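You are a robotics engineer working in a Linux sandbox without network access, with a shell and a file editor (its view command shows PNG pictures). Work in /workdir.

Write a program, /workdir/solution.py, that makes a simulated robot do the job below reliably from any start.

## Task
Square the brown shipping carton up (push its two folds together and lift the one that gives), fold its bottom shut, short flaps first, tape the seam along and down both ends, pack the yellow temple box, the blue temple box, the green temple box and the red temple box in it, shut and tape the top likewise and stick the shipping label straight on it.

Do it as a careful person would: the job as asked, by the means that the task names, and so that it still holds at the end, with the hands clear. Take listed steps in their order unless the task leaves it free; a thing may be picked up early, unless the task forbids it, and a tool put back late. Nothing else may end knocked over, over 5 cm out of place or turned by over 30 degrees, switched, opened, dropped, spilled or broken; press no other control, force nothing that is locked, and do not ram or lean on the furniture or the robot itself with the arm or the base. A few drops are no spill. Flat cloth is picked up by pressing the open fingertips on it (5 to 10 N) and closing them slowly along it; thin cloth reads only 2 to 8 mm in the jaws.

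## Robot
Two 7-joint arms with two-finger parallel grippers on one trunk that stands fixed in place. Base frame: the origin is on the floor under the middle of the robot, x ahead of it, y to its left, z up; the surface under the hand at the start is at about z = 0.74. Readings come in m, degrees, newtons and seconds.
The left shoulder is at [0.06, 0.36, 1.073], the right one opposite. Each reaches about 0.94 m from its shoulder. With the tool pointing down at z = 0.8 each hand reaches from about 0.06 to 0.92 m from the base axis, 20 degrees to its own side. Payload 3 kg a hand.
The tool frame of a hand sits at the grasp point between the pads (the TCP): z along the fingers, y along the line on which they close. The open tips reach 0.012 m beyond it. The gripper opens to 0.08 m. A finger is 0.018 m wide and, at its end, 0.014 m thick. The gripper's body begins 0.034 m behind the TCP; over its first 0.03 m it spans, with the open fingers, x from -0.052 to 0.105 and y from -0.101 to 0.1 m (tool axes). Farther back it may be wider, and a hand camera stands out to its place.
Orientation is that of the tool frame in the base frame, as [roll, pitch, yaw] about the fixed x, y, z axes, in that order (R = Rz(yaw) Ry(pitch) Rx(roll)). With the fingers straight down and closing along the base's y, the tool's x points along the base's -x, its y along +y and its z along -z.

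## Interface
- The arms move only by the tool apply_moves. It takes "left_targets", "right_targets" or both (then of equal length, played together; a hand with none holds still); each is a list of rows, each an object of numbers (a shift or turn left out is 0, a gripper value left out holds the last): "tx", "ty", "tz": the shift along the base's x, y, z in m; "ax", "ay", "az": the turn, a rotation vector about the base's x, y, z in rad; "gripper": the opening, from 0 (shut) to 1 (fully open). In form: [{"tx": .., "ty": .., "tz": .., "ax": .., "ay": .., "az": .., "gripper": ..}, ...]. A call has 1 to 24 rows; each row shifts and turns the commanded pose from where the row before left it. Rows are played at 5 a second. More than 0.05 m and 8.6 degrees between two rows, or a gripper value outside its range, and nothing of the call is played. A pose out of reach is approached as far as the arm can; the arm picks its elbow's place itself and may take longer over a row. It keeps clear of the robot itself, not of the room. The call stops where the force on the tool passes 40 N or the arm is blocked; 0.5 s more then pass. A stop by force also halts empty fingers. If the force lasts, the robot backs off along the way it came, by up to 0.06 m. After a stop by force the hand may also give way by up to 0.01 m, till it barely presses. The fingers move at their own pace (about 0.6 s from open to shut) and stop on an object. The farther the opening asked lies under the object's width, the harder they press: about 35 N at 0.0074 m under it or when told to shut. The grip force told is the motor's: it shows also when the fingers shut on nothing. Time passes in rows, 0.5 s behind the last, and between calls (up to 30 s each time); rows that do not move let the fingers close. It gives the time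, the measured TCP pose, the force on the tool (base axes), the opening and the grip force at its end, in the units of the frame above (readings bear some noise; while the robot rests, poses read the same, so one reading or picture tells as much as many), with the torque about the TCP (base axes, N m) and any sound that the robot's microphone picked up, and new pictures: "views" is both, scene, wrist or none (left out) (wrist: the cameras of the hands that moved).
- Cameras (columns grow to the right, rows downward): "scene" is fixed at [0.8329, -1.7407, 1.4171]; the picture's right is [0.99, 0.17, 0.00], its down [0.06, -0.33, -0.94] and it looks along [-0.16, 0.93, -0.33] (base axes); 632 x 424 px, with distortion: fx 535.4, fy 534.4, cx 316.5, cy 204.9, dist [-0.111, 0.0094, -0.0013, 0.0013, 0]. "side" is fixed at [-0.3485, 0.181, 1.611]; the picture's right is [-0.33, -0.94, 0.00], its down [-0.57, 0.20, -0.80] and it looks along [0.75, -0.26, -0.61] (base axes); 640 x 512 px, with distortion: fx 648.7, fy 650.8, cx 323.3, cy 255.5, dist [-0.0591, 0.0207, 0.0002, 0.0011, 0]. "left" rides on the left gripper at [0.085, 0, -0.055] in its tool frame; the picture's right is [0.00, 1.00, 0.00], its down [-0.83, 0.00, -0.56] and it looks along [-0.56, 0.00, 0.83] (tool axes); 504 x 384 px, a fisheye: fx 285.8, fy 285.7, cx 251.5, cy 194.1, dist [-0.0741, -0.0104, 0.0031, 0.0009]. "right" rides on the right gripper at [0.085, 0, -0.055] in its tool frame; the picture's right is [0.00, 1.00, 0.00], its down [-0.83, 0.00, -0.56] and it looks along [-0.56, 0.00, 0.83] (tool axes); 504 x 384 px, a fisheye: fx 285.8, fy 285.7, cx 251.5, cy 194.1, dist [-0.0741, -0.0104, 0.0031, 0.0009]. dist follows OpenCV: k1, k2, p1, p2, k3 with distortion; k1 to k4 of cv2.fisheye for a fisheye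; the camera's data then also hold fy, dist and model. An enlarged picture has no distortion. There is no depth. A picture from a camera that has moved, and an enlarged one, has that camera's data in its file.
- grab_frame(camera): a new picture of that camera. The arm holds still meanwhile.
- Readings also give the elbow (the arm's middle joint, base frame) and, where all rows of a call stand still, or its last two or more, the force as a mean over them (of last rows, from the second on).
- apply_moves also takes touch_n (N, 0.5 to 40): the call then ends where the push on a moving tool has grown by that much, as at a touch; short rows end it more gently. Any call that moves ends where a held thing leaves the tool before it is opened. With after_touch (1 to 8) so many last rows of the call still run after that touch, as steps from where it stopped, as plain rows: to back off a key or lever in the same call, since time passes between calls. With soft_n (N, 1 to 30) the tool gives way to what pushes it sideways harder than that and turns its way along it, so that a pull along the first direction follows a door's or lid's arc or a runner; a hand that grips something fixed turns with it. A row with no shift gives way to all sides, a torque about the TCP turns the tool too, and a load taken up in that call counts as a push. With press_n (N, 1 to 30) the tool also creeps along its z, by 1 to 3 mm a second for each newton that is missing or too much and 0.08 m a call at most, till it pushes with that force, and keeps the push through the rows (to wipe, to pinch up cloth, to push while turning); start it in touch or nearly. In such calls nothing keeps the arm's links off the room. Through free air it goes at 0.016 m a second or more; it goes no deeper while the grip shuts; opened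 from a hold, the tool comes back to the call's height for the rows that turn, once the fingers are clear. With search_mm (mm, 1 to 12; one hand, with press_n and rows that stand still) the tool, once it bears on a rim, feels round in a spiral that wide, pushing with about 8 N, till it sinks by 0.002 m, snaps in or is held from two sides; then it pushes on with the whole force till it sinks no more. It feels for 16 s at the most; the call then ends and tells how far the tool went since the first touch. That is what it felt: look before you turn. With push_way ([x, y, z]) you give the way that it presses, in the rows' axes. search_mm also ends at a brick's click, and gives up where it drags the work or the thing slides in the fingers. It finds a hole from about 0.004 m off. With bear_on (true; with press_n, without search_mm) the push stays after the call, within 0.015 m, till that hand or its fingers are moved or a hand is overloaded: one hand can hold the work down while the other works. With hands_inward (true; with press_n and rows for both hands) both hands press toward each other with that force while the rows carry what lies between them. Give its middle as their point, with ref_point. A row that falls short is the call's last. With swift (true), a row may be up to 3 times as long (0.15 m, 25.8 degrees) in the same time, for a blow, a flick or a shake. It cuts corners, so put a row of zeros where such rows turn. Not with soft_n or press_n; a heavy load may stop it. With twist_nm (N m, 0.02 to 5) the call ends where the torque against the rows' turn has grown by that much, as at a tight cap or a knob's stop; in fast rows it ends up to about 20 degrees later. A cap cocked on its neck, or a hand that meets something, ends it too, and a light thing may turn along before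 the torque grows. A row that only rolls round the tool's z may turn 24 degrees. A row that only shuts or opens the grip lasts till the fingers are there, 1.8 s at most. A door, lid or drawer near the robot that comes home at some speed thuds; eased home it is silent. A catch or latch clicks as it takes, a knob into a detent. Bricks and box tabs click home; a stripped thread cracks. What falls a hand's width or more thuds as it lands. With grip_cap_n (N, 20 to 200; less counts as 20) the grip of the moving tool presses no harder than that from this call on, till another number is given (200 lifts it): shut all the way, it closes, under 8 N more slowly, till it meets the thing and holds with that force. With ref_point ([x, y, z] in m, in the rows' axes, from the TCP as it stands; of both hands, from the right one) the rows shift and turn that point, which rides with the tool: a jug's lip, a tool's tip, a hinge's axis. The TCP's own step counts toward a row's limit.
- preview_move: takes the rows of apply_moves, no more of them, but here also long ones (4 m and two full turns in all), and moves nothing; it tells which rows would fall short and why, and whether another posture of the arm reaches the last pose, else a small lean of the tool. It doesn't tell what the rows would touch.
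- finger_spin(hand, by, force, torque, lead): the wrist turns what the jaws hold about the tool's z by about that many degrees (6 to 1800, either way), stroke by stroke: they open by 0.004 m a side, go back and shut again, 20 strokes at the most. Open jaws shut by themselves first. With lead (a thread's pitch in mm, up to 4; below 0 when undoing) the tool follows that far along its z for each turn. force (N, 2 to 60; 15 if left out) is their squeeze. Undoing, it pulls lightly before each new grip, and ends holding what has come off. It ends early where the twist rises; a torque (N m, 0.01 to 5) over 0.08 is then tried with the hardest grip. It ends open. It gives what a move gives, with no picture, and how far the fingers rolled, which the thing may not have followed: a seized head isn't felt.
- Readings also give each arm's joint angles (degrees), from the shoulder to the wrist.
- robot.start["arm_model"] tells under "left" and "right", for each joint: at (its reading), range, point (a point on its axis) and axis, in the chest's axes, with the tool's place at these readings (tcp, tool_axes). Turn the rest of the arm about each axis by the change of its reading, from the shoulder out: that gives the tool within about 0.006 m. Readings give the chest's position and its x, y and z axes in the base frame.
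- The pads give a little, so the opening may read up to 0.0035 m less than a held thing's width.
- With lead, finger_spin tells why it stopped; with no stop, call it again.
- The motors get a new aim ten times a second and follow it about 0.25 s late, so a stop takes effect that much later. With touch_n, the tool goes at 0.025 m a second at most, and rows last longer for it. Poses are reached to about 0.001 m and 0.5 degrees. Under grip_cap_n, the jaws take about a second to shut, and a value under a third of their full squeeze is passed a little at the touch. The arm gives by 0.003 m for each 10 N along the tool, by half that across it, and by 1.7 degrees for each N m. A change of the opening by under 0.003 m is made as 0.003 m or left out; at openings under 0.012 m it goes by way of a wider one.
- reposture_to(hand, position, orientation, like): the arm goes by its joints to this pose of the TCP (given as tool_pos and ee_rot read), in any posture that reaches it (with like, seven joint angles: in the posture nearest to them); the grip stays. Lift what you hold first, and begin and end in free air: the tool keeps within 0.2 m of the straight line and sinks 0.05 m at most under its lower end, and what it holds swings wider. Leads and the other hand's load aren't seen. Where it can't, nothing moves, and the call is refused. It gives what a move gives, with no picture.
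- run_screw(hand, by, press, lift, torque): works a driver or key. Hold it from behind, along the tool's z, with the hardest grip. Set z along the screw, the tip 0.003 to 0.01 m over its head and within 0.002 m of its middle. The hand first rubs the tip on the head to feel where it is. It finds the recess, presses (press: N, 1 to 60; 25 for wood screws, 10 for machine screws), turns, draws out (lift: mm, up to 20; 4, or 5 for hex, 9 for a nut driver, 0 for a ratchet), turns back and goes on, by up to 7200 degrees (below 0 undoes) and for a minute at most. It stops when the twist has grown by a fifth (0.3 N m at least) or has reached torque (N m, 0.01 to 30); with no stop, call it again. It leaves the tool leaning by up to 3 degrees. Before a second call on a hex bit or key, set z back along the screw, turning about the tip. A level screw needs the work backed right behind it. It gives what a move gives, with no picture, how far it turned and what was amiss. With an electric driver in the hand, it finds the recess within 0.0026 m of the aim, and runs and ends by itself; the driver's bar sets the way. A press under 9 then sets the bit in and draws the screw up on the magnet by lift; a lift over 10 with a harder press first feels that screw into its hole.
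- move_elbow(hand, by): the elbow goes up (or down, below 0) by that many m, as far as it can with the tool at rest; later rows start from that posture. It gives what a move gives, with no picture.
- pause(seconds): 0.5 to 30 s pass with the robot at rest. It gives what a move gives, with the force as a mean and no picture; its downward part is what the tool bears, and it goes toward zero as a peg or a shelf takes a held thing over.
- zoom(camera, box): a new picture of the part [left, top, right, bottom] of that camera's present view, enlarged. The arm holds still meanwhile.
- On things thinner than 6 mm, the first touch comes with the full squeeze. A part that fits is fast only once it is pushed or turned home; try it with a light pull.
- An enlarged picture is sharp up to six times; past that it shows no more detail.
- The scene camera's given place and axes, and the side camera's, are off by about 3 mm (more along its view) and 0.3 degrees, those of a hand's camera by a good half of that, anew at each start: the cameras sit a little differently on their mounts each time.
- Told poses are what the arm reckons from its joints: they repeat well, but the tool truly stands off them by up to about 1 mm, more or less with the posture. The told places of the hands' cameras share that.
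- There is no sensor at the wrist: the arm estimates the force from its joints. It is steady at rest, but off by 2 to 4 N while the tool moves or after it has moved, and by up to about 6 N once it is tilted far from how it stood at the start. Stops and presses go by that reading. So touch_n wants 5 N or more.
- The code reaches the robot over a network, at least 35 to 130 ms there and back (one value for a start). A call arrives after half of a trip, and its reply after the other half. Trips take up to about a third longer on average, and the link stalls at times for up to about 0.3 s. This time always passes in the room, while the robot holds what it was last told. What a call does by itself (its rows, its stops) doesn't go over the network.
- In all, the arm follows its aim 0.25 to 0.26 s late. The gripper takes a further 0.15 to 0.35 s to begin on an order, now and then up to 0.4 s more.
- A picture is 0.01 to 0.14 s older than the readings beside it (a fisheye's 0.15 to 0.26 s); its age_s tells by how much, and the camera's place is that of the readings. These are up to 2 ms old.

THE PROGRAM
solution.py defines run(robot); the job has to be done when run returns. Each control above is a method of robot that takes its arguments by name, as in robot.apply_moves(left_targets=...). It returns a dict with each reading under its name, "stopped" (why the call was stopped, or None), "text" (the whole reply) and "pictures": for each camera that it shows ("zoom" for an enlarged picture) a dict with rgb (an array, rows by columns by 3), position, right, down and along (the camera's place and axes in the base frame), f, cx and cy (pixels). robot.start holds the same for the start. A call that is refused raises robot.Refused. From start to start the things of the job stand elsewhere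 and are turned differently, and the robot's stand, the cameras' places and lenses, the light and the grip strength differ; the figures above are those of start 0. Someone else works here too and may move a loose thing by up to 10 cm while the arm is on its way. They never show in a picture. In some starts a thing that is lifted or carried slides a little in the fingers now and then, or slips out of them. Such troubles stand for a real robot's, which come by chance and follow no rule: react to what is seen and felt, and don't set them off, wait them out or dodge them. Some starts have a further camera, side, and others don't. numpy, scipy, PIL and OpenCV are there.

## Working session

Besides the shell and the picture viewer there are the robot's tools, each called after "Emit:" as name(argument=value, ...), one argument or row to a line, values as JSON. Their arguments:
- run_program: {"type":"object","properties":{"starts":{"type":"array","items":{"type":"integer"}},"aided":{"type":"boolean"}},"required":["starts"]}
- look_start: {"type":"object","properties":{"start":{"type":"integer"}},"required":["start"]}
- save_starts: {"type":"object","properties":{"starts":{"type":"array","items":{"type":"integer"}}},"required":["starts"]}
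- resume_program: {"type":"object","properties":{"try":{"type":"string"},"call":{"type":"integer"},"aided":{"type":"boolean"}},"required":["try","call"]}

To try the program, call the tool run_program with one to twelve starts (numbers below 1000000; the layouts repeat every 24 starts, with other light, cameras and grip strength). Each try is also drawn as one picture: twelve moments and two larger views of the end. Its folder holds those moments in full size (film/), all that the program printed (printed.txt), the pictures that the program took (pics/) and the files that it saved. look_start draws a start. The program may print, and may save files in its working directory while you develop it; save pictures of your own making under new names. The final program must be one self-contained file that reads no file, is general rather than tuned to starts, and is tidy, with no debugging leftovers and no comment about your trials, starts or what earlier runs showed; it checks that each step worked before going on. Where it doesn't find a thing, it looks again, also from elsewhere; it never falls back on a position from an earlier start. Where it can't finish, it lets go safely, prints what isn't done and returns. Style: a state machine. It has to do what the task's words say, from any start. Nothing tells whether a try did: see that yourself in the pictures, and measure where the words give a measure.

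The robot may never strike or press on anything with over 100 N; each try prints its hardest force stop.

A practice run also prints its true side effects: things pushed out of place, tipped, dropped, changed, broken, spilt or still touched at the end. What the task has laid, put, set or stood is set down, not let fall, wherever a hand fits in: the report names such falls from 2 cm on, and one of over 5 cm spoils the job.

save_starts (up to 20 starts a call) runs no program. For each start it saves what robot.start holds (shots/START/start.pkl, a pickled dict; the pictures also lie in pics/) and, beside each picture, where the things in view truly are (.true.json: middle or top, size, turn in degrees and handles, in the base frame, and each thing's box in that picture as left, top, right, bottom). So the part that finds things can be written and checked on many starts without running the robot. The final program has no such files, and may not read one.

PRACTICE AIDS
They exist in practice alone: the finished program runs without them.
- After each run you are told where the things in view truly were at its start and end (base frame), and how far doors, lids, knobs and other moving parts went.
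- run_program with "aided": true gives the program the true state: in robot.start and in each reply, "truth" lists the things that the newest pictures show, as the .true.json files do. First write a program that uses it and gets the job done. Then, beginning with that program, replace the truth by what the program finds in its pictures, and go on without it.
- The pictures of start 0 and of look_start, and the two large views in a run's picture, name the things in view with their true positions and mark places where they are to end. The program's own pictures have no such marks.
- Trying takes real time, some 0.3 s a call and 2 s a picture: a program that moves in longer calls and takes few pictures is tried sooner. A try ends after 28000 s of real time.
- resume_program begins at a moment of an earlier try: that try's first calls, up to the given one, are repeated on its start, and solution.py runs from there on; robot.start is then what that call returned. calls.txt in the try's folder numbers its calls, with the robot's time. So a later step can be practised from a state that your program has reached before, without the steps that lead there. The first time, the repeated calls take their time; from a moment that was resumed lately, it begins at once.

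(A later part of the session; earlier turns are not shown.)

```bash
cd /workdir; ls; ls runs | tail -30; cat dev/lib0.py
```

```text
dev
pics
runs
shots
solution.py
start0
003_start3
004_start3
005_start3
006_start3
007_start2
008_start3
009_start3
010_start3
011_start3
012_start3
013_start3
014_start3
015_start3
016_start3
017_start3
018_start3
019_start3
020_start3
021_start3
022_start3
import os, sys, time, json, pickle
import numpy as np, cv2
from scipy.spatial.transform import Rotation as Rot
np.set_printoptions(precision=4, suppress=True, linewidth=200)
A=lambda *x: np.array(x if len(x)>1 else x[0],float)
def unit(v): v=np.asarray(v,float); return v/np.linalg.norm(v)
def rot(axis,deg): return Rot.from_rotvec(unit(axis)*np.radians(deg)).as_matrix()
Z=A(0,0,1)
def tool(z,y=None,x=None):
    z=unit(z)
    if y is not None:
        y=unit(A(y)-z*np.dot(y,z)); x=np.cross(y,z)
    else:
        x=unit(A(x)-z*np.dot(x,z)); y=np.cross(z,x)
    return np.column_stack([x,y,z])
def down(yaw): return rot(Z,yaw)@np.diag([-1.,1,-1])
CAM_P=A(0.085,0,-0.055); CAM_A=A(-0.5625,0,0.8268)
def look_pose(target,dist,R):
    "TCP position so that the hand camera at orientation R looks at target from dist"
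    return A(target)-dist*(R@CAM_A)-R@CAM_P
class Bot:
    def __init__(s,robot):
        s.r=robot; s.last=dict(robot.start); s.truth={}
        s.note(robot.start)
        s.cmd={h:s.pose(h) for h in('left','right')}
    def note(s,r):
        for k,v in r.items():
            if k!='pictures': s.last[k]=v
        for t in r.get('truth',[]) or []: s.truth[t['name'].replace('brown shipping ','')]=t
        return r
    def pose(s,h):
        return A(s.last[h+'_tool_pos']), Rot.from_euler('xyz',s.last[h+'_ee_rot'],degrees=True).as_matrix()
    def force(s,h): return A(s.last[h+'_ft_force'])
    def joints(s,h): return A(s.last[h+'_joint angles'])
    def sync(s):
        s.cmd={h:s.pose(h) for h in('left','right')}
    def show(s,tag=''):
        o=f'{tag} t={s.last["t"]}'
        for h in('left','right'):
            o+=f' | {h[0]} {s.pose(h)[0]} F{s.force(h).round(1)} w{s.last[h+"_width"]:.4f}'
        if s.last.get('stopped'): o+=' STOP '+str(s.last['stopped'])
        print(o,flush=True)
    def go(s,left=None,right=None,step=0.04,ang=8.0,grip=None,n=None,hold=0,**kw):
        "left/right: (p,R) or list of such; waypoints of both hands are played together"
        tr={}
        for h,w in(('left',left),('right',right)):
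            if w is None: continue
            if isinstance(w,tuple): w=[w]
            tr[h]=w
        m=max(len(w) for w in tr.values())
        rows={h:[] for h in tr}
        cur={h:s.cmd[h] for h in tr}
        for i in range(m):
            nx={}
            k=n or 1
            for h in tr:
                w=tr[h][min(i,len(tr[h])-1)]
                p=cur[h][0] if w[0] is None else A(w[0]); R=cur[h][1] if len(w)<2 or w[1] is None else w[1]
                nx[h]=(p,R)
                rv=Rot.from_matrix(R@cur[h][1].T).as_rotvec()
                k=max(k,int(np.ceil(np.linalg.norm(p-cur[h][0])/step-1e-9)),int(np.ceil(np.degrees(np.linalg.norm(rv))/ang-1e-9)))
            for h in tr:
                w=tr[h][min(i,len(tr[h])-1)]
                d=(nx[h][0]-cur[h][0])/k; rv=Rot.from_matrix(nx[h][1]@cur[h][1].T).as_rotvec()/k
                for j in range(k):
                    row=dict(tx=d[0],ty=d[1],tz=d[2],ax=rv[0],ay=rv[1],az=rv[2])
                    if len(w)>2 and w[2] is not None: row['gripper']=w[2]
                    rows[h].append({a:float(b) for a,b in row.items()})
                cur[h]=nx[h]
        for h in tr: rows[h]+= [dict(tx=0.0)]*hold
        N=len(next(iter(rows.values())))
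        views=kw.pop('views',None)
        for i in range(0,N,24):
            a={h+'_targets':rows[h][i:i+24] for h in rows}
            if views and i+24>=N: a['views']=views
            r=s.note(s.r.apply_moves(**a,**kw))
            extra=[l for l in r['text'].split('\n') if any(w in l for w in('short','reach','clear','could not'))]
            if extra: print('   TEXT',[l[:250] for l in extra])
            if r['stopped']:
                for h in tr: s.cmd[h]=s.pose(h)
                return r
        for h in tr: s.cmd[h]=cur[h]
        return r
    def grip(s,h,v,**kw):
        return s.note(s.r.apply_moves(**{h+'_targets':[dict(gripper=float(v))]},**kw))
    def repo(s,h,p,R,like=None):
        kw={} if like is None else dict(like=[float(x) for x in like])
        r=s.note(s.r.reposture_to(hand=h,position=[float(x) for x in p],orientation=[float(x) for x in Rot.from_matrix(R).as_euler('xyz',degrees=True)],**kw))
        s.cmd[h]=s.pose(h); return r
    def pic(s,c):
        r=s.note(s.r.grab_frame(camera=c)); return r['pictures'][c]
    def zoom(s,c,box):
        r=s.note(s.r.zoom(camera=c,box=[int(b) for b in box])); return r['pictures']['zoom']

def project(cam,P):
    P=np.atleast_2d(A(P))-cam['position']
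    c=np.column_stack([P@cam['right'],P@cam['down'],P@cam['along']])
    fy=cam.get('fy',cam['f']); m=cam.get('model')
    if m=='fisheye':
        r=np.hypot(c[:,0],c[:,1])+1e-12; th=np.arctan2(r,c[:,2]); k=cam['dist']
        d=th*(1+k[0]*th**2+k[1]*th**4+k[2]*th**6+k[3]*th**8)
        x,y=c[:,0]/r*d,c[:,1]/r*d
    else:
        x,y=c[:,0]/c[:,2],c[:,1]/c[:,2]
        if m=='radial':
            k=cam['dist']; r2=x*x+y*y; g=1+k[0]*r2+k[1]*r2**2+k[4]*r2**3
            x,y=x*g+2*k[2]*x*y+k[3]*(r2+2*x*x), y*g+k[2]*(r2+2*y*y)+2*k[3]*x*y
    return np.column_stack([cam['cx']+cam['f']*x,cam['cy']+fy*y])
def rays(cam,uv):
    uv=np.atleast_2d(A(uv)); fy=cam.get('fy',cam['f']); m=cam.get('model')
    x,y=(uv[:,0]-cam['cx'])/cam['f'],(uv[:,1]-cam['cy'])/fy
    if m=='fisheye':
        d=np.hypot(x,y)+1e-12; th=d.copy(); k=cam['dist']
        for _ in range(12): th=d/(1+k[0]*th**2+k[1]*th**4+k[2]*th**6+k[3]*th**8)
        c=np.column_stack([x/d*np.sin(th),y/d*np.sin(th),np.cos(th)])
    else:
        if m=='radial':
            k=cam['dist']; x0,y0=x.copy(),y.copy()
            for _ in range(12):
                r2=x*x+y*y; g=1+k[0]*r2+k[1]*r2**2+k[4]*r2**3
                x,y=(x0-2*k[2]*x*y-k[3]*(r2+2*x*x))/g,(y0-k[2]*(r2+2*y*y)-2*k[3]*x*y)/g
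        c=np.column_stack([x,y,np.ones_like(x)]); c/=np.linalg.norm(c,axis=1)[:,None]
    return c@np.array([cam['right'],cam['down'],cam['along']])
def onplane(cam,uv,z):
    d=rays(cam,uv); t=(z-cam['position'][2])/d[:,2]
    return cam['position']+d*t[:,None]
def loadcam(png):
    c=json.load(open(png[:-4]+'.json'))
    for k in('position','right','down','along','dist'):
        if k in c: c[k]=A(c[k])
    c['rgb']=cv2.imread(png)[:,:,::-1].copy(); return c
def ortho(cam,o,ex,ey,w,h,res):
    "picture of the plane through o; columns along ex, rows along ey"
    X,Y=np.meshgrid((np.arange(w)-w/2+.5)*res,(np.arange(h)-h/2+.5)*res)
    P=A(o)+X[...,None]*A(ex)+Y[...,None]*A(ey)
    uv=project(cam,P.reshape(-1,3)).reshape(h,w,2).astype(np.float32)
    return cv2.remap(cam['rgb'],uv[...,0],uv[...,1],cv2.INTER_CUBIC)
def zoom_at(b,c,cam,P,half):
    u,v=project(cam,P)[0]; H,W=cam['rgb'].shape[:2]
    hv=half*H/W
    u=np.clip(u,half,W-half); v=np.clip(v,hv,H-hv)
    return b.zoom(c,[u-half,v-hv,u+half,v+hv])

class Arm:
    def __init__(s,m,chest=(0,0,1.073)):
        s.at=A(m['at']); s.lo,s.hi=A(m['range']).T; s.pt=A(m['point'])+A(chest); s.ax=A(m['axis'])
        s.ax/=np.linalg.norm(s.ax,axis=1)[:,None]
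        s.tcp=A(m['tcp'])+A(chest); s.R=A(m['tool_axes']).T
        s.K=[np.array([[0,-a[2],a[1]],[a[2],0,-a[0]],[-a[1],a[0],0]]) for a in s.ax]
        s.K2=[k@k for k in s.K]
    def fk(s,q):
        R=np.eye(3); t=np.zeros(3); P=[];X=[]
        d=np.radians(A(q)-s.at)
        for i in range(7):
            P.append(R@s.pt[i]+t); X.append(R@s.ax[i])
            Q=np.eye(3)+np.sin(d[i])*s.K[i]+(1-np.cos(d[i]))*s.K2[i]
            t=t+R@(s.pt[i]-Q@s.pt[i]); R=R@Q
        return R@s.tcp+t,R@s.R,A(P),A(X)
    def ik(s,p,R,q0,margin=4,it=80,pull=None):
        q=A(q0).copy()
        for k in range(it):
            a,B,P,X=s.fk(q)
            e=np.r_[p-a,0.3*Rot.from_matrix(R@B.T).as_rotvec()]
            if np.linalg.norm(e)<2e-4 and (pull is None or k>15): break
            J=np.vstack([np.cross(X,a-P).T,0.3*X.T])
            act=np.ones(7)
            for _ in range(3):
                Ja=J*act; Ji=Ja.T@np.linalg.inv(Ja@Ja.T+4e-4*np.eye(6))
                dq=Ji@e
                if pull is not None and k<15: dq+=act*((np.eye(7)-Ji@Ja)@np.radians(pull-q))*0.3
                dq=np.degrees(dq); dq*=min(1,20/(np.abs(dq).max()+1e-9))
                bad=((q+dq<s.lo+margin)&(dq<0)&(q<=s.lo+margin+1e-6))|((q+dq>s.hi-margin)&(dq>0)&(q>=s.hi-margin-1e-6))
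                if not (bad&(act>0)).any(): break
                act[bad]=0
            q=np.clip(q+dq,s.lo+margin,s.hi-margin)
        return q,np.linalg.norm(e)
def arms():
    m=pickle.load(open('/workdir/shots/0/start.pkl','rb'))['arm_model']
    return {h:Arm(m[h]) for h in m}
def grid(im,res,stepmm,x0=0,y0=0):
    im=np.ascontiguousarray(im); h,w=im.shape[:2]; k=0.001/res
    for x in range(-1000,1000,stepmm):
        px=int(w/2+(x-x0)*k)
        if 0<=px<w: cv2.line(im,(px,0),(px,h),(0,200,255) if x else (0,255,0),1); cv2.putText(im,str(x),(px+2,12),0,0.4,(255,0,0))
        py=int(h/2+(x-y0)*k)
        if 0<=py<h: cv2.line(im,(0,py),(w,py),(0,200,255) if x else (0,255,0),1); cv2.putText(im,str(x),(2,py-2),0,0.4,(255,0,0))
    return im

class Fr:
    def __init__(s,o,yaw): s.o=A(o); s.yaw=yaw; s.R=rot(Z,yaw); s.u,s.v=s.R[:,0],s.R[:,1]
    def __call__(s,u,v,z): return s.o+s.R@A(u,v,z)
    def loc(s,p): return s.R.T@(A(p)-s.o)
    def tool(s,z,y=None,x=None): return s.R@tool(z,y,x)
def tip(p,R,off=(0,0,0.012)): return (A(p)-R@A(off),R)
def rep(b,F,tag=''):
    T={t['name'].replace('brown shipping ',''):t for t in b.last.get('truth',[])}
    o=f'{tag} t={b.last["t"]} '
    if 'carton' in T: o+=f"C{F.loc(T['carton']['centre']).round(3)} yaw{T['carton']['yaw']-F.yaw:.0f} tilt{T['carton']['tilt']} "
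    for n in sorted(T):
        if 'now' in T[n]: o+=''.join(w[:2] if w in('back','bottom') else w[0] for w in n.split()[1:]).replace('f','',0)+f"={T[n]['now']:.0f} "
    for h in('left','right'): o+=f"| {h[0]}{F.loc(b.pose(h)[0]).round(3)} F{(F.R.T@b.force(h)).round(0)} w{b.last[h+'_width']*1000:.0f}"
    if b.last.get('stopped'): o+=' STOP '+str(b.last['stopped'])
    print(o,flush=True)

def gunframe(b):
    t=b.truth['red tape gun']; return t
def pitched(yaw,th):
    "tool down, camera on the near side, fingers leaning th degrees toward yaw"
    return rot(Z,yaw)@rot((0,1,0),-th)@down(0)
def heading(yaw): return rot(Z,yaw)[:,0]
def gun(b,tag=''):
    t=[t for t in b.last['truth'] if 'gun' in t['name']]
    print(tag,b.last['t'],(t[0]['handles'][0],t[0]['centre'],t[0]['yaw'],t[0]['tilt']) if t else None, 'F',b.force('right'),'M',b.last['right_moment'],'w',b.last['right_width'],b.last['right_gripper_force'],'err',(b.pose('right')[0]-b.cmd['right'][0]).round(3),b.joints('right').round(0),b.last['stopped'],flush=True)
    return t[0] if t else None
ROL=A(0.235,-0.0325,0.001)
def gunR(F,g):
    a=np.sin(np.radians(g))*F.u-np.cos(np.radians(g))*Z; n=-F.v
    return np.column_stack([a,np.cross(n,a),n])
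def gripR(th,side=1):
    t=np.radians(th); return tool(A(np.sin(t),0,-np.cos(t)),x=(-side,0,0))
def gunpose(F,u,v,z,g,at=A(0.034,0,0.004),th=45):
    Rg=gunR(F,g); return (F(u,v,z)+Rg@(at-ROL),Rg@gripR(th))
def rep(b,F,tag='',hands=('left','right')):
    T={t['name'].replace('brown shipping ',''):t for t in b.last.get('truth',[])}
    f=lambda x,k=1000: '['+' '.join(f'{a*k:.0f}' for a in x)+']'
    o=f'{tag} t={b.last["t"]} '
    if 'carton' in T: o+=f"C{f(F.loc(T['carton']['centre']))} y{T['carton']['yaw']-F.yaw:.0f} t{T['carton']['tilt']} "
    for n in sorted(T):
        if 'now' in T[n] and abs(T[n]['now'])>1.5 and 'back wall' not in n:
            w=n.split()[1:]; o+={'back':'K'}.get(w[0],w[0][0].upper())+w[1][0]+f"{T[n]['now']:.0f} "
    for h in hands:
        e=np.linalg.norm(b.pose(h)[0]-b.cmd[h][0])
        o+=f"|{h[0]}{f(F.loc(b.pose(h)[0]))} F{f(F.R.T@b.force(h),1)} w{b.last[h+'_width']*1000:.0f}"+(f' ERR{e*1000:.0f}' if e>0.004 else '')
    if b.last.get('stopped'): o+=' STOP '+str(b.last['stopped'])[:75]
    print(o,flush=True)
```

```bash
cd /workdir; cat dev/kin.py; for r in 018 019 020 021 022; do echo "=== $r"; cat runs/${r}_start3/solution.py; done
```

```text
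from lib0 import *
LO=A(-164,-99,-164,6,-164,-33,-209); HI=A(164,99,164,174,164,179,119)
SH={'right':A(0.06,-0.36,1.073),'left':A(0.06,0.36,1.073)}
MIR=np.diag([1.,-1,1])
def Rzs(a):
    c,s=np.cos(a),np.sin(a); o,l=np.zeros_like(a),np.ones_like(a)
    return np.stack([c,-s,o,s,c,o,o,o,l],-1).reshape(a.shape+(3,3))
def Rys(a):
    c,s=np.cos(a),np.sin(a); o,l=np.zeros_like(a),np.ones_like(a)
    return np.stack([c,o,s,o,l,o,-s,o,c],-1).reshape(a.shape+(3,3))
def chain(h,q):
    "points: shoulder, upper, elbow, fore, wrist, o7, tcp; R"
    q=np.radians(np.atleast_2d(A(q))); R=Rzs(q[:,0])@Rys(q[:,1]); P=[np.zeros((len(q),3))]
    P.append(R@A(0,0,.316)); R=R@Rzs(q[:,2]); P.append(P[-1]+R@A(.0825,0,0)); R=R@Rys(q[:,3])
    P.append(P[-1]+R@A(-.0825,0,0.08)); P.append(P[-1]+R@A(0,0,.304)); R=R@Rzs(q[:,4])@Rys(q[:,5])
    P.append(P[-1]+R@A(-.088,0,0)); R=R@Rzs(q[:,6]); P.append(P[-1]+R@A(0,0,.207))
    P=np.stack(P,1)
    if h=='left': P=P@MIR; R=MIR@R@MIR
    return P+SH[h],R
def iks(h,p,R,n=330,flip=False):
    "all postures (degrees) within the joint ranges"
    d=A(p)-SH[h]
    if h=='left': d=MIR@d; R=MIR@R@MIR
    q7=np.radians(np.linspace(LO[6],HI[6],n)); R6=R@Rzs(-q7)
    W=d-0.207*R[:,2]+0.088*R6[:,:,0]
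    a,b=np.hypot(.0825,.316),np.hypot(.0825,.384)
    c=((W**2).sum(1)-a*a-b*b)/(2*a*b); ok=np.abs(c)<1
    q4=np.arccos(np.clip(c,-1,1))+np.arctan2(.0825,.316)+np.arctan2(.0825,.384)
    w4=Rys(-q4)@A(.0825,0,.316)+A(-.0825,0,.384)
    e=np.einsum('nji,nj->ni',R6,W); r=np.hypot(e[:,0],e[:,2]); ok&=np.abs(w4[:,2])<r
    out=[]
    for s in(1,-1):
        q6=-np.arctan2(e[:,0],e[:,2])+s*np.arccos(np.clip(w4[:,2]/r,-1,1))
        q5=np.arctan2(-e[:,1]*np.sign(w4[:,0]),(e[:,0]*np.cos(q6)+e[:,2]*np.sin(q6))*np.sign(w4[:,0]))
        R3=R6@Rys(-q6)@Rzs(-q5)@Rys(-q4)
        q2=np.arccos(np.clip(R3[:,2,2],-1,1)); q1=np.arctan2(R3[:,1,2],R3[:,0,2]); q3=np.arctan2(R3[:,2,1],-R3[:,2,0])
        for f in(0,1):
            Q=np.column_stack([q1+f*np.pi,q2*(1-2*f),q3+f*np.pi,q4,q5,q6,q7])
            Q[:,:6]=(Q[:,:6]+np.pi)%(2*np.pi)-np.pi
            Q=np.degrees(Q[ok]); out.append(Q[((Q>LO)&(Q<HI)).all(1)])
    return np.vstack(out)
def margin(Q):
    m=np.minimum(Q-LO,HI-Q); m[...,3]=np.minimum(m[...,3],Q[...,3]-27); return m.min(-1)
def dense(W,step=0.03,ang=6):
    out=[W[0]]
    for (p,R),(q,S) in zip(W[:-1],W[1:]):
        rv=Rot.from_matrix(S@R.T).as_rotvec(); k=int(max(1,np.ceil(np.linalg.norm(q-p)/step),np.ceil(np.degrees(np.linalg.norm(rv))/ang)))
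        out+=[(p+(q-p)*i/k,Rot.from_rotvec(rv*i/k).as_matrix()@R) for i in range(1,k+1)]
    return out
def best_path(h,W,jump=18,q0=None,score=None):
    "max-min joint margin along a path"
    D=dense(W); back=[]; QS=[]
    for k,(p,R) in enumerate(D):
        Q=iks(h,p,R); Q=Q[np.abs(Q[:,0])<110]
        if k==0 and q0 is not None and len(Q): Q=Q[[np.abs(Q-q0).sum(1).argmin()]]
        if not len(Q): return -1,f'unreachable {k}/{len(D)}'
        m=margin(Q) if score is None else score(Q,k/len(D))
        if k==0: v=m; c=np.zeros(len(Q))
        else:
            d=np.abs(Q[:,None]-QS[-1][None]).max(2)
            t=np.where(d<jump,np.minimum(v[None],m[:,None]),-99); cc=c[None]+d**2*1e-4
            i=(t-cc).argmax(1); r=np.arange(len(Q)); v=t[r,i]; c=cc[r,i]; back.append(i)
            if v.max()<-90: return -1,f'broken {k}/{len(D)}'
        QS.append(Q)
    i=(v-c).argmax(); m=v[i]; P=[QS[-1][i]]
    for k in range(len(D)-2,-1,-1): i=back[k][i]; P.append(QS[k][i])
    return m,A(P[::-1])
def track(h,W,q0):
    "nearest-posture tracking, like a local controller"
    q=A(q0); P=[]
    for p,R in dense(W,0.015,3):
        Q=iks(h,p,R,n=660)
        if not len(Q): return -1,A(P)
        d=((Q-q)**2).sum(1); i=d.argmin()
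        if P and d[i]>35**2: return -2,A(P)
        q=Q[i]; P.append(q)
    return margin(A(P)).min(),A(P)
def fq(q): return '['+' '.join(f'{x:.0f}' for x in q)+']'
=== 018
import sys; sys.path.insert(0,'/workdir/dev')
from kin import *
def run(robot):
    b=Bot(robot)
    F=Fr((0.645,-0.168,0.74),-45)
    RL=F.R@down(0); RR=F.R@rot([1,0,0],25)@down(90)
    v=-0.01
    off=(0.009,0,0.012)
    b.go(left=(F(-0.14,v,0.12),RL,0),right=(F(0.32,v-0.03,0.12),RR,0))
    b.go(left=tip(F(-0.146,v,0.000),RL,off),right=tip(F(0.315,v,0.002),RR,off),step=0.025)
    b.go(left=tip(F(-0.141,v,0.000),RL,off))
    b.go(right=tip(F(0.295,v,0.002),RR,off),step=0.002,touch_n=5); rep(b,F)
    u0=F.loc(b.pose('right')[0])[0]
    def arc(a,du=0,dz=0):
        t=np.radians(a); return F(u0-0.17*(1-np.cos(t))-0.001+du+max(0,0.043-0.054/np.tan(t)),v,0.002+0.17*(np.sin(t)-0.035)+dz)
    b.go(right=[tip(arc(a),RR,off) for a in (5,10,20,30,45)],step=0.01,views='scene'); rep(b,F,45)
    if b.truth['carton left wall']['now']<30: return
    b.go(right=[tip(arc(a),RR,off) for a in (52,58,65,70)],step=0.01,views='scene'); rep(b,F,70)
    b.go(right=[tip(arc(a),RR,off) for a in (75,)],step=0.01,views='scene'); rep(b,F,75)
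    b.go(right=[tip(arc(a,0.03-max(0,0.043-0.054/np.tan(np.radians(a)))),RR,off) for a in (60,45,35,25)]+[tip(arc(25,0.04,0.05),RR,off)],step=0.02,views='scene'); rep(b,F,'back')
    al=b.truth['carton left wall']['now']; du=F.loc(b.truth['carton']['centre'])[0]
    z=0.006+0.17*np.sin(np.radians(al)); u=du+0.115
    def RP(p): return F.R@rot((1,0,0),-p)@tool((0,1,0),x=(-1,0,0))
    b.go(left=[(F(-0.14,v,0.1),RL),(F(-0.2,0,0.25),RL)],right=[(F(0.3,-0.05,0.2),RR),(F(0.25,-0.15,0.22),RR)])
    b.repo('right',F(u,-0.2,z+0.05),RP(30),like=[-50,25,35,134,95,36,-60]); print(b.joints('right'))
    b.go(right=[(F(u,-0.17,z+0.02),RP(30),0.7),(F(u,-0.122,z),RP(30))],step=0.02,views='scene'); rep(b,F,'at')
    b.go(right=(F(u,-0.122,z+0.01),RP(30),0),hold=5,views='scene'); rep(b,F,'grip')
    for t in(15,30,45,60,75,90):
        s=np.radians(t); pv=0.138-0.186*t/90
        b.go(right=(F(u,pv-0.26*np.cos(s)+z*np.sin(s),0.26*np.sin(s)+z*np.cos(s)+0.015),RP(max(30,t))),views='scene'); rep(b,F,t,['right'])
    b.go(right=(b.cmd['right'][0]-Z*0.016,None),step=0.005,views='scene'); rep(b,F,'down')
    b.grip('right',0.5,views='scene'); rep(b,F,'open')
    b.go(right=(b.cmd['right'][0]+Z*0.06,None),views='both'); rep(b,F,'up'); print(b.joints('right'))
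    for t in b.last['truth']:
        if 'carton' in t['name']: print(t['name'][15:],{k:(F.loc(x).round(3).tolist() if k in('centre','pivot','top') else x) for k,x in t.items() if k in('centre','pivot','now','top')})
=== 019
import sys; sys.path.insert(0,'/workdir/dev')
from kin import *
def run(robot):
    b=Bot(robot)
    F=Fr((0.645,-0.168,0.74),-45)
    C=A(0.0845,-0.0345)
    def P(a,z,g=None,h=1):
        d=A(np.cos(np.radians(a)),np.sin(np.radians(a))); c=C+h*(A(0.12,0)-0.025*d)
        return (F(c[0],c[1],z),F.R@down(a),g)
    def both(As,z,g=None,**k): return b.go(left=[P(a,z,g,-1) for a in As],right=[P(a,z,g,1) for a in As],views='scene',**k)
    b.go(right=(F(0.2,-0.03,0.34),None))
    both([22],0.33,0.35); rep(b,F); print(b.joints('left'),b.joints('right'))
    both([22],0.256,step=0.02); rep(b,F)
    both([22],0.256,0); rep(b,F,'grip')
    both([22],0.266); rep(b,F,'lift')
    for As in([35,50],[65,80,90],[105,120],[130,138],[141],[125,110,100,90]):
        both(As,0.266,ang=6); rep(b,F,As[-1])
    print(b.joints('left'),b.joints('right'))
    both([90],0.2555); rep(b,F,'down')
    both([90],0.2555,0.4); rep(b,F,'open')
    both([90],0.33); rep(b,F,'up')
=== 020
import sys; sys.path.insert(0,'/workdir/dev')
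from kin import *
def run(robot):
    b=Bot(robot)
    F=Fr((0.645,-0.168,0.74),-45); K=Fr(F(0.0795,-0.029,0),-48)
    b.go(left=(K(-0.2,0,0.36),K.R@down(0)))
    R=K.R@down(90); v=0.029
    def at(be,r=0.0845):
        t=np.radians(be)
        if be<=90: return tip(K(0.1215-r*np.sin(t)+0.008,v,0.183+r*np.cos(t)+0.002*np.sin(t)),R)
        r=0.063
        return tip(K(0.1215-r*np.sin(t)-0.0135,v,0.185+r*np.cos(t)),R)
    b.go(right=[tip(K(0.13,v,0.30),R)+(0,),tip(K(0.1295,v,0.275),R)],views='scene'); rep(b,K,'above',['right'])
    b.go(right=at(0),step=0.004,views='scene'); rep(b,K,0,['right'])
    for Bs in([8,16,24],[35,45],[55,65],[78,90],[100,110],[120,130],[138]):
        b.go(right=[at(x) for x in Bs],step=0.008,hold=2,views='scene'); rep(b,K,Bs[-1],['right'])
    b.pic('side')
    b.go(right=[at(x) for x in(120,100,90)]+[tip(K(0.045,v,0.23),R),tip(K(0.045,v,0.33),R)],step=0.02,views='both'); rep(b,K,'up',['right'])
=== 021
import sys; sys.path.insert(0,'/workdir/dev')
from kin import *
def run(robot):
    b=Bot(robot)
    F=Fr((0.645,-0.168,0.74),-45); K=Fr(F(0.0795,-0.029,0),-48); K=Fr(K(0.0075,-0.004,0),-47)
    b.go(left=(K(-0.38,0,0.33),K.R@down(0)))
    R=K.R@down(90); v=0.029
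    def at(be,r=0.0845):
        t=np.radians(be)
        if be<=90: return tip(K(-(0.1215-r*np.sin(t)+0.008),v,0.183+r*np.cos(t)+0.002*np.sin(t)),R)
        r=0.058
        return tip(K(-(0.1215-r*np.sin(t)-0.0135),v,0.185+r*np.cos(t)),R)
    b.go(right=[tip(K(-0.13,v,0.30),R)+(0,),tip(K(-0.1295,v,0.275),R)],views='scene'); rep(b,K,'above',['right'])
    b.go(right=at(0),step=0.004,views='scene'); rep(b,K,0,['right'])
    for Bs in([8,16,24,35,45],[55,65,78,90],[100,110,120,130],[138],[146]):
        b.go(right=[at(x) for x in Bs],step=0.008,hold=2,views='scene'); rep(b,K,Bs[-1],['right'])
    b.go(right=[at(x) for x in(120,100,90)]+[tip(K(-0.045,v,0.23),R),tip(K(-0.045,v,0.31),R)],step=0.02,views='both'); rep(b,K,'up',['right'])
    def lg(be,s,r=0.0845):
        t=np.radians(be); return tip(K(0,s*(0.087-r*np.sin(t)+0.004),0.187+r*np.cos(t)+0.002*np.sin(t)),R)
    b.go(right=[tip(K(0,-0.091,0.30),R),tip(K(0,-0.091,0.278),R)])
    for Bs in([0],[8,16],[24],[35],[45],[55,65],[78],[90],[96]):
        b.go(right=[lg(x,-1) for x in Bs],step=0.006,hold=2,views='scene'); rep(b,K,Bs[-1],['right'])
    b.go(right=[lg(x,-1,0.09) for x in(80,60,45,30,20)]+[tip(K(0,-0.05,0.32),R)],step=0.02,views='both'); rep(b,K,'up',['right'])
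    b.pic('side')
=== 022
import sys; sys.path.insert(0,'/workdir/dev')
from kin import *
def run(robot):
    b=Bot(robot)
    F=Fr((0.645,-0.168,0.74),-45); K=Fr(F(0.0795,-0.029,0),-48); K=Fr(K(0.0075,-0.004,0),-47); K=Fr(K(-0.0185,0.002,0),-46)
    print(K.o)
    R=K.R@down(90); v=-0.04
    b.go(right=[tip(K(0,v,0.31),R)+(1,),tip(K(0,v,0.225),R)],step=0.02,views='scene'); rep(b,K,'above',['right'])
    b.go(right=tip(K(0,v,0.195),R),step=0.005,views='scene'); rep(b,K,'hold',['right'])
    b.go(right=tip(K(0,v,0.184),R),step=0.005,views='scene'); rep(b,K,'hold',['right'])
    RL=K.R@pitched(-15,55); off=(0.009,0,0.012)
    def lg(be,r=0.0845):
        t=np.radians(be); return tip(K(-0.10,(0.087-r*np.sin(t)+0.006),0.187+r*np.cos(t)+0.002*np.sin(t)),RL,off)
    b.go(left=[tip(K(-0.2,0.09,0.33),RL,off)+(0,),tip(K(-0.1,0.093,0.30),RL,off),tip(K(-0.1,0.093,0.278),RL,off)],views='scene'); rep(b,K,'above')
    for Bs in([0],[8,16],[24,35],[45],[55,65],[78],[90]):
        r=b.go(left=[lg(x) for x in Bs],step=0.006,hold=2,views='scene'); rep(b,K,Bs[-1])
        if r['stopped']: break
    b.pic('side')
    b.go(right=tip(K(0,v,0.31),R),step=0.02,views='scene'); rep(b,K,'off')
```

```bash
cd /workdir; ls runs/022_start3 runs/022_start3/film; tail -5 runs/022_start3/calls.txt; cat runs/022_start3/printed.txt; for r in 012 013 014 015 016; do echo "=== $r"; cat runs/${r}_start3/solution.py; done
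```

```text
runs/022_start3:
calls.txt
film
film.png
pics
printed.txt
solution.py

runs/022_start3/film:
00_81s.png
01_94s.png
02_100s.png
03_108s.png
04_110s.png
05_115s.png
06_116s.png
07_120s.png
08_121s.png
09_125s.png
10_127s.png
11_130s.png
65 123.5 s apply_moves
66 125.3 s apply_moves
67 126.9 s apply_moves
68 127.0 s grab_frame
69 129.7 s apply_moves
[ 0.6716 -0.2381  0.74  ]
above t=107.7 C[-3 -87 136] y0 t90 Lb73 Lw88 Rb72 Rw88 |r[0 -39 237] F[0 -2 4] w80
hold t=109.5 C[-3 -87 136] y0 t90 Lb83 Lw88 Rb83 Rw88 |r[0 -39 208] F[0 0 3] w80
hold t=110.7 C[-3 -87 136] y0 t90 Lb90 Lw88 Rb90 Rw88 |r[1 -39 197] F[2 -0 5] w80
above t=114.5 C[-3 -87 136] y0 t90 Lb91 Lw88 Rb91 Rw88 |l[-106 94 292] F[-0 -0 -2] w0|r[1 -40 196] F[2 -0 4] w80
0 t=116.0 C[-3 -87 136] y0 t90 Lb91 Lw88 Rb91 Rw88 |l[-106 94 287] F[0 0 2] w0|r[1 -40 196] F[2 -0 4] w80
16 t=117.7 C[-4 -89 136] y0 t90 Kb12 Ft2 Lb91 Lw88 Rb91 Rw88 |l[-106 74 285] F[-3 3 3] w0 ERR4|r[1 -40 196] F[2 -1 4] w80
35 t=119.7 C[-2 -92 136] y0 t90 Kb28 Ft3 Lb91 Lw88 Rb91 Rw88 |l[-106 47 276] F[-4 1 10] w0 ERR5|r[0 -39 196] F[1 1 3] w80
45 t=121.3 C[-2 -90 136] y0 t90 Kb41 Ft2 Lb91 Lw88 Rb91 Rw88 |l[-106 34 266] F[-4 -1 8] w0 ERR4|r[0 -39 196] F[1 2 3] w80
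65 t=123.5 C[-2 -87 136] y0 t90 Kb63 Lb90 Lw88 Rb90 Rw88 |l[-105 16 241] F[-3 -3 5] w0|r[0 -39 197] F[1 3 4] w80
78 t=125.3 C[-2 -87 136] y0 t90 Kb76 Lb91 Lw88 Rb91 Rw88 |l[-105 10 222] F[1 -2 3] w0|r[0 -39 196] F[0 2 4] w80
90 t=126.9 C[-2 -87 136] y0 t90 Kb89 Lb91 Lw88 Rb91 Rw88 |l[-105 9 204] F[-2 0 2] w0|r[1 -39 196] F[1 2 4] w80
off t=129.7 C[-2 -87 136] y0 t90 Kb89 Lb90 Lw88 Rb90 |l[-105 9 204] F[-1 0 1] w0|r[-0 -39 321] F[0 0 -1] w80
=== 012
import sys; sys.path.insert(0,'/workdir/dev')
from lib0 import *
def gun(b,tag=''):
    t=[t for t in b.last['truth'] if 'gun' in t['name']]
    print(tag,{k:v for k,v in t[0].items() if k not in('box','name')} if t else None, 'F',b.force('right'),'M',b.last['right_moment'],'w',b.last['right_width'],b.last['right_gripper_force'],'err',(b.pose('right')[0]-b.cmd['right'][0]).round(3),b.joints('right').round(0),b.last['stopped'])
    return t[0] if t else None
def run(robot):
    b=Bot(robot)
    b.go(right=(A(0.80,-0.55,0.92),pitched(15,25)),views='wrist')
    t=gun(b,'look')
    h=A(t['handles'][0]); a=heading(t['yaw']); c=heading(t['yaw']+90)
    R=pitched(30,30)
    p=h-0.04*a+0.012*c; p[2]=0.772
    b.go(right=[(p+Z*0.06,R),(p,R)],views='wrist'); gun(b,'straddle')
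    b.go(right=(p+heading(160)*0.13,R),step=0.015,views='wrist'); gun(b,'drag')
    b.go(right=(b.cmd['right'][0]+heading(-60)*0.02,R))
    b.go(right=(b.cmd['right'][0]+Z*0.13+heading(30)*0.06,pitched(20,15)),views='wrist'); t=gun(b,'look')
    h=A(t['handles'][0]); a=heading(t['yaw']); c=heading(t['yaw']+90)
    R=pitched(t['yaw'],15); p=h+0.035*a+Z*0.003
    b.go(right=[(p+Z*0.07,R),(p,R)],views='wrist'); gun(b,'at')
    b.grip('right',0,views='wrist'); gun(b,'grip')
    b.go(right=(p+Z*0.06,R),step=0.01,hold=3,views='both'); gun(b,'lift')
    b.go(right=(p+Z*0.06,R),hold=15,views='both'); gun(b,'lift')
=== 013
import sys; sys.path.insert(0,'/workdir/dev')
from lib0 import *
def run(robot):
    b=Bot(robot)
    t=gun(b,'look')
    h=A(t['handles'][0]); a=heading(t['yaw']); c=heading(t['yaw']+90)
    R=pitched(t['yaw'],30)
    p=h-0.035*a+Z*0.003
    b.go(right=[(p+Z*0.06,R),(p,R)],views='wrist'); gun(b,'straddle')
    b.grip('right',0); gun(b,'grip')
    p=p+A(-0.085,-0.02,0)
    b.go(right=(p,pitched(30,30)),step=0.015,views='wrist'); gun(b,'drag')
    b.grip('right',1)
    b.go(right=(b.cmd['right'][0]+Z*0.1+heading(30)*0.06,pitched(30,15)),views='wrist'); t=gun(b,'look')
    h=A(t['handles'][0]); a=heading(t['yaw']); c=heading(t['yaw']+90)
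    R=pitched(t['yaw'],15); p=h+0.035*a+Z*0.003
    b.go(right=[(p+Z*0.07,R),(p,R)],views='wrist'); gun(b,'at')
    b.grip('right',0,views='wrist'); gun(b,'grip')
    b.go(right=(p+Z*0.06,R),step=0.01,hold=3,views='both'); gun(b,'lift')
    b.go(right=(p+Z*0.06,R),hold=15,views='both'); gun(b,'lift')
=== 014
import sys; sys.path.insert(0,'/workdir/dev')
from lib0 import *
def run(robot):
    b=Bot(robot)
    p,R=b.cmd['right']
    for dz in(0.03,0.06,0.10,0.15):
        b.go(right=(p+Z*dz,R),step=0.01,hold=3,views='both'); gun(b,'lift')
    b.go(right=(p+Z*0.2+A(-0.1,0.1,0),R),step=0.03,hold=3,views='both'); gun(b,'lift')
    cam=b.pic('scene'); zoom_at(b,'scene',cam,b.pose('right')[0],110)
    cam=b.pic('side'); zoom_at(b,'side',cam,b.pose('right')[0],130)
    for th in(0,-15,-30,0,15,30,45):
        b.go(right=(None,pitched(30,th)),hold=3,views='both'); gun(b,th)
=== 015
import sys; sys.path.insert(0,'/workdir/dev')
from lib0 import *
def run(robot):
    b=Bot(robot)
    F=Fr((0.645,-0.168,0.74),-45)
    R=F.R@pitched(0,35)
    b.go(left=(look_pose(F(0.1,0,0.02),0.33,R),R),views='wrist')
    b.go(right=gunpose(F,0.12,0,0.15,45),views='both'); gun(b,'pose')
    b.go(right=gunpose(F,0.16,0,0.05,20),views='both'); gun(b,'pose')
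    def see(u,z=0.02):
        cam=b.pic('scene'); zoom_at(b,'scene',cam,F(u,0,z),90)
    see(0.16)
    b.go(right=gunpose(F,0.16,0,0.015,20),step=0.003,touch_n=5,views='wrist'); gun(b,'touch')
    p=b.pose('right')[0]; z=0.015+p[2]-gunpose(F,0.16,0,0.015,20)[0][2]; print('z',z)
    see(0.16)
    for u in(0.13,0.10,0.04):
        b.go(right=gunpose(F,u,0,z,20),step=0.006,hold=2,views='wrist'); gun(b,u); see(u+0.03); rep(b,F)
=== 016
import sys; sys.path.insert(0,'/workdir/dev')
from lib0 import *
def run(robot):
    b=Bot(robot)
    F=Fr((0.645,-0.168,0.74),-45)
    R=F.R@pitched(0,35)
    b.go(left=(look_pose(F(-0.05,0,0.02),0.33,R),R))
    def see(u,z=0.02):
        cam=b.pic('scene'); zoom_at(b,'scene',cam,F(u,0,z),70)
    b.go(right=[gunpose(F,0.04,0,0.04,20),gunpose(F,0.09,0,0.04,10)])
    b.go(right=gunpose(F,0.09,0,0.0205,10),step=0.004,hold=8,views='wrist'); gun(b,'press'); see(0.09)
    b.go(right=gunpose(F,0.05,0,0.0205,10),step=0.004,hold=2,views='wrist'); gun(b,'roll'); see(0.07)
    b.go(right=gunpose(F,0.05,0,0.04,10),step=0.004,hold=2,views='wrist'); gun(b,'up'); see(0.07)
    b.go(right=gunpose(F,0.09,0,0.04,-45),views='wrist'); gun(b,'tilt')
    b.go(right=gunpose(F,0.09,0,0.0215,-45),step=0.004,hold=8,views='wrist'); gun(b,'press'); see(0.09)
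    b.go(right=gunpose(F,0.09,0,0.0215,-20),ang=4,hold=2,views='wrist'); gun(b,'turn'); see(0.09)
    b.go(right=gunpose(F,0.04,0,0.0215,-20),step=0.004,hold=2,views='wrist'); gun(b,'roll'); see(0.07)
```

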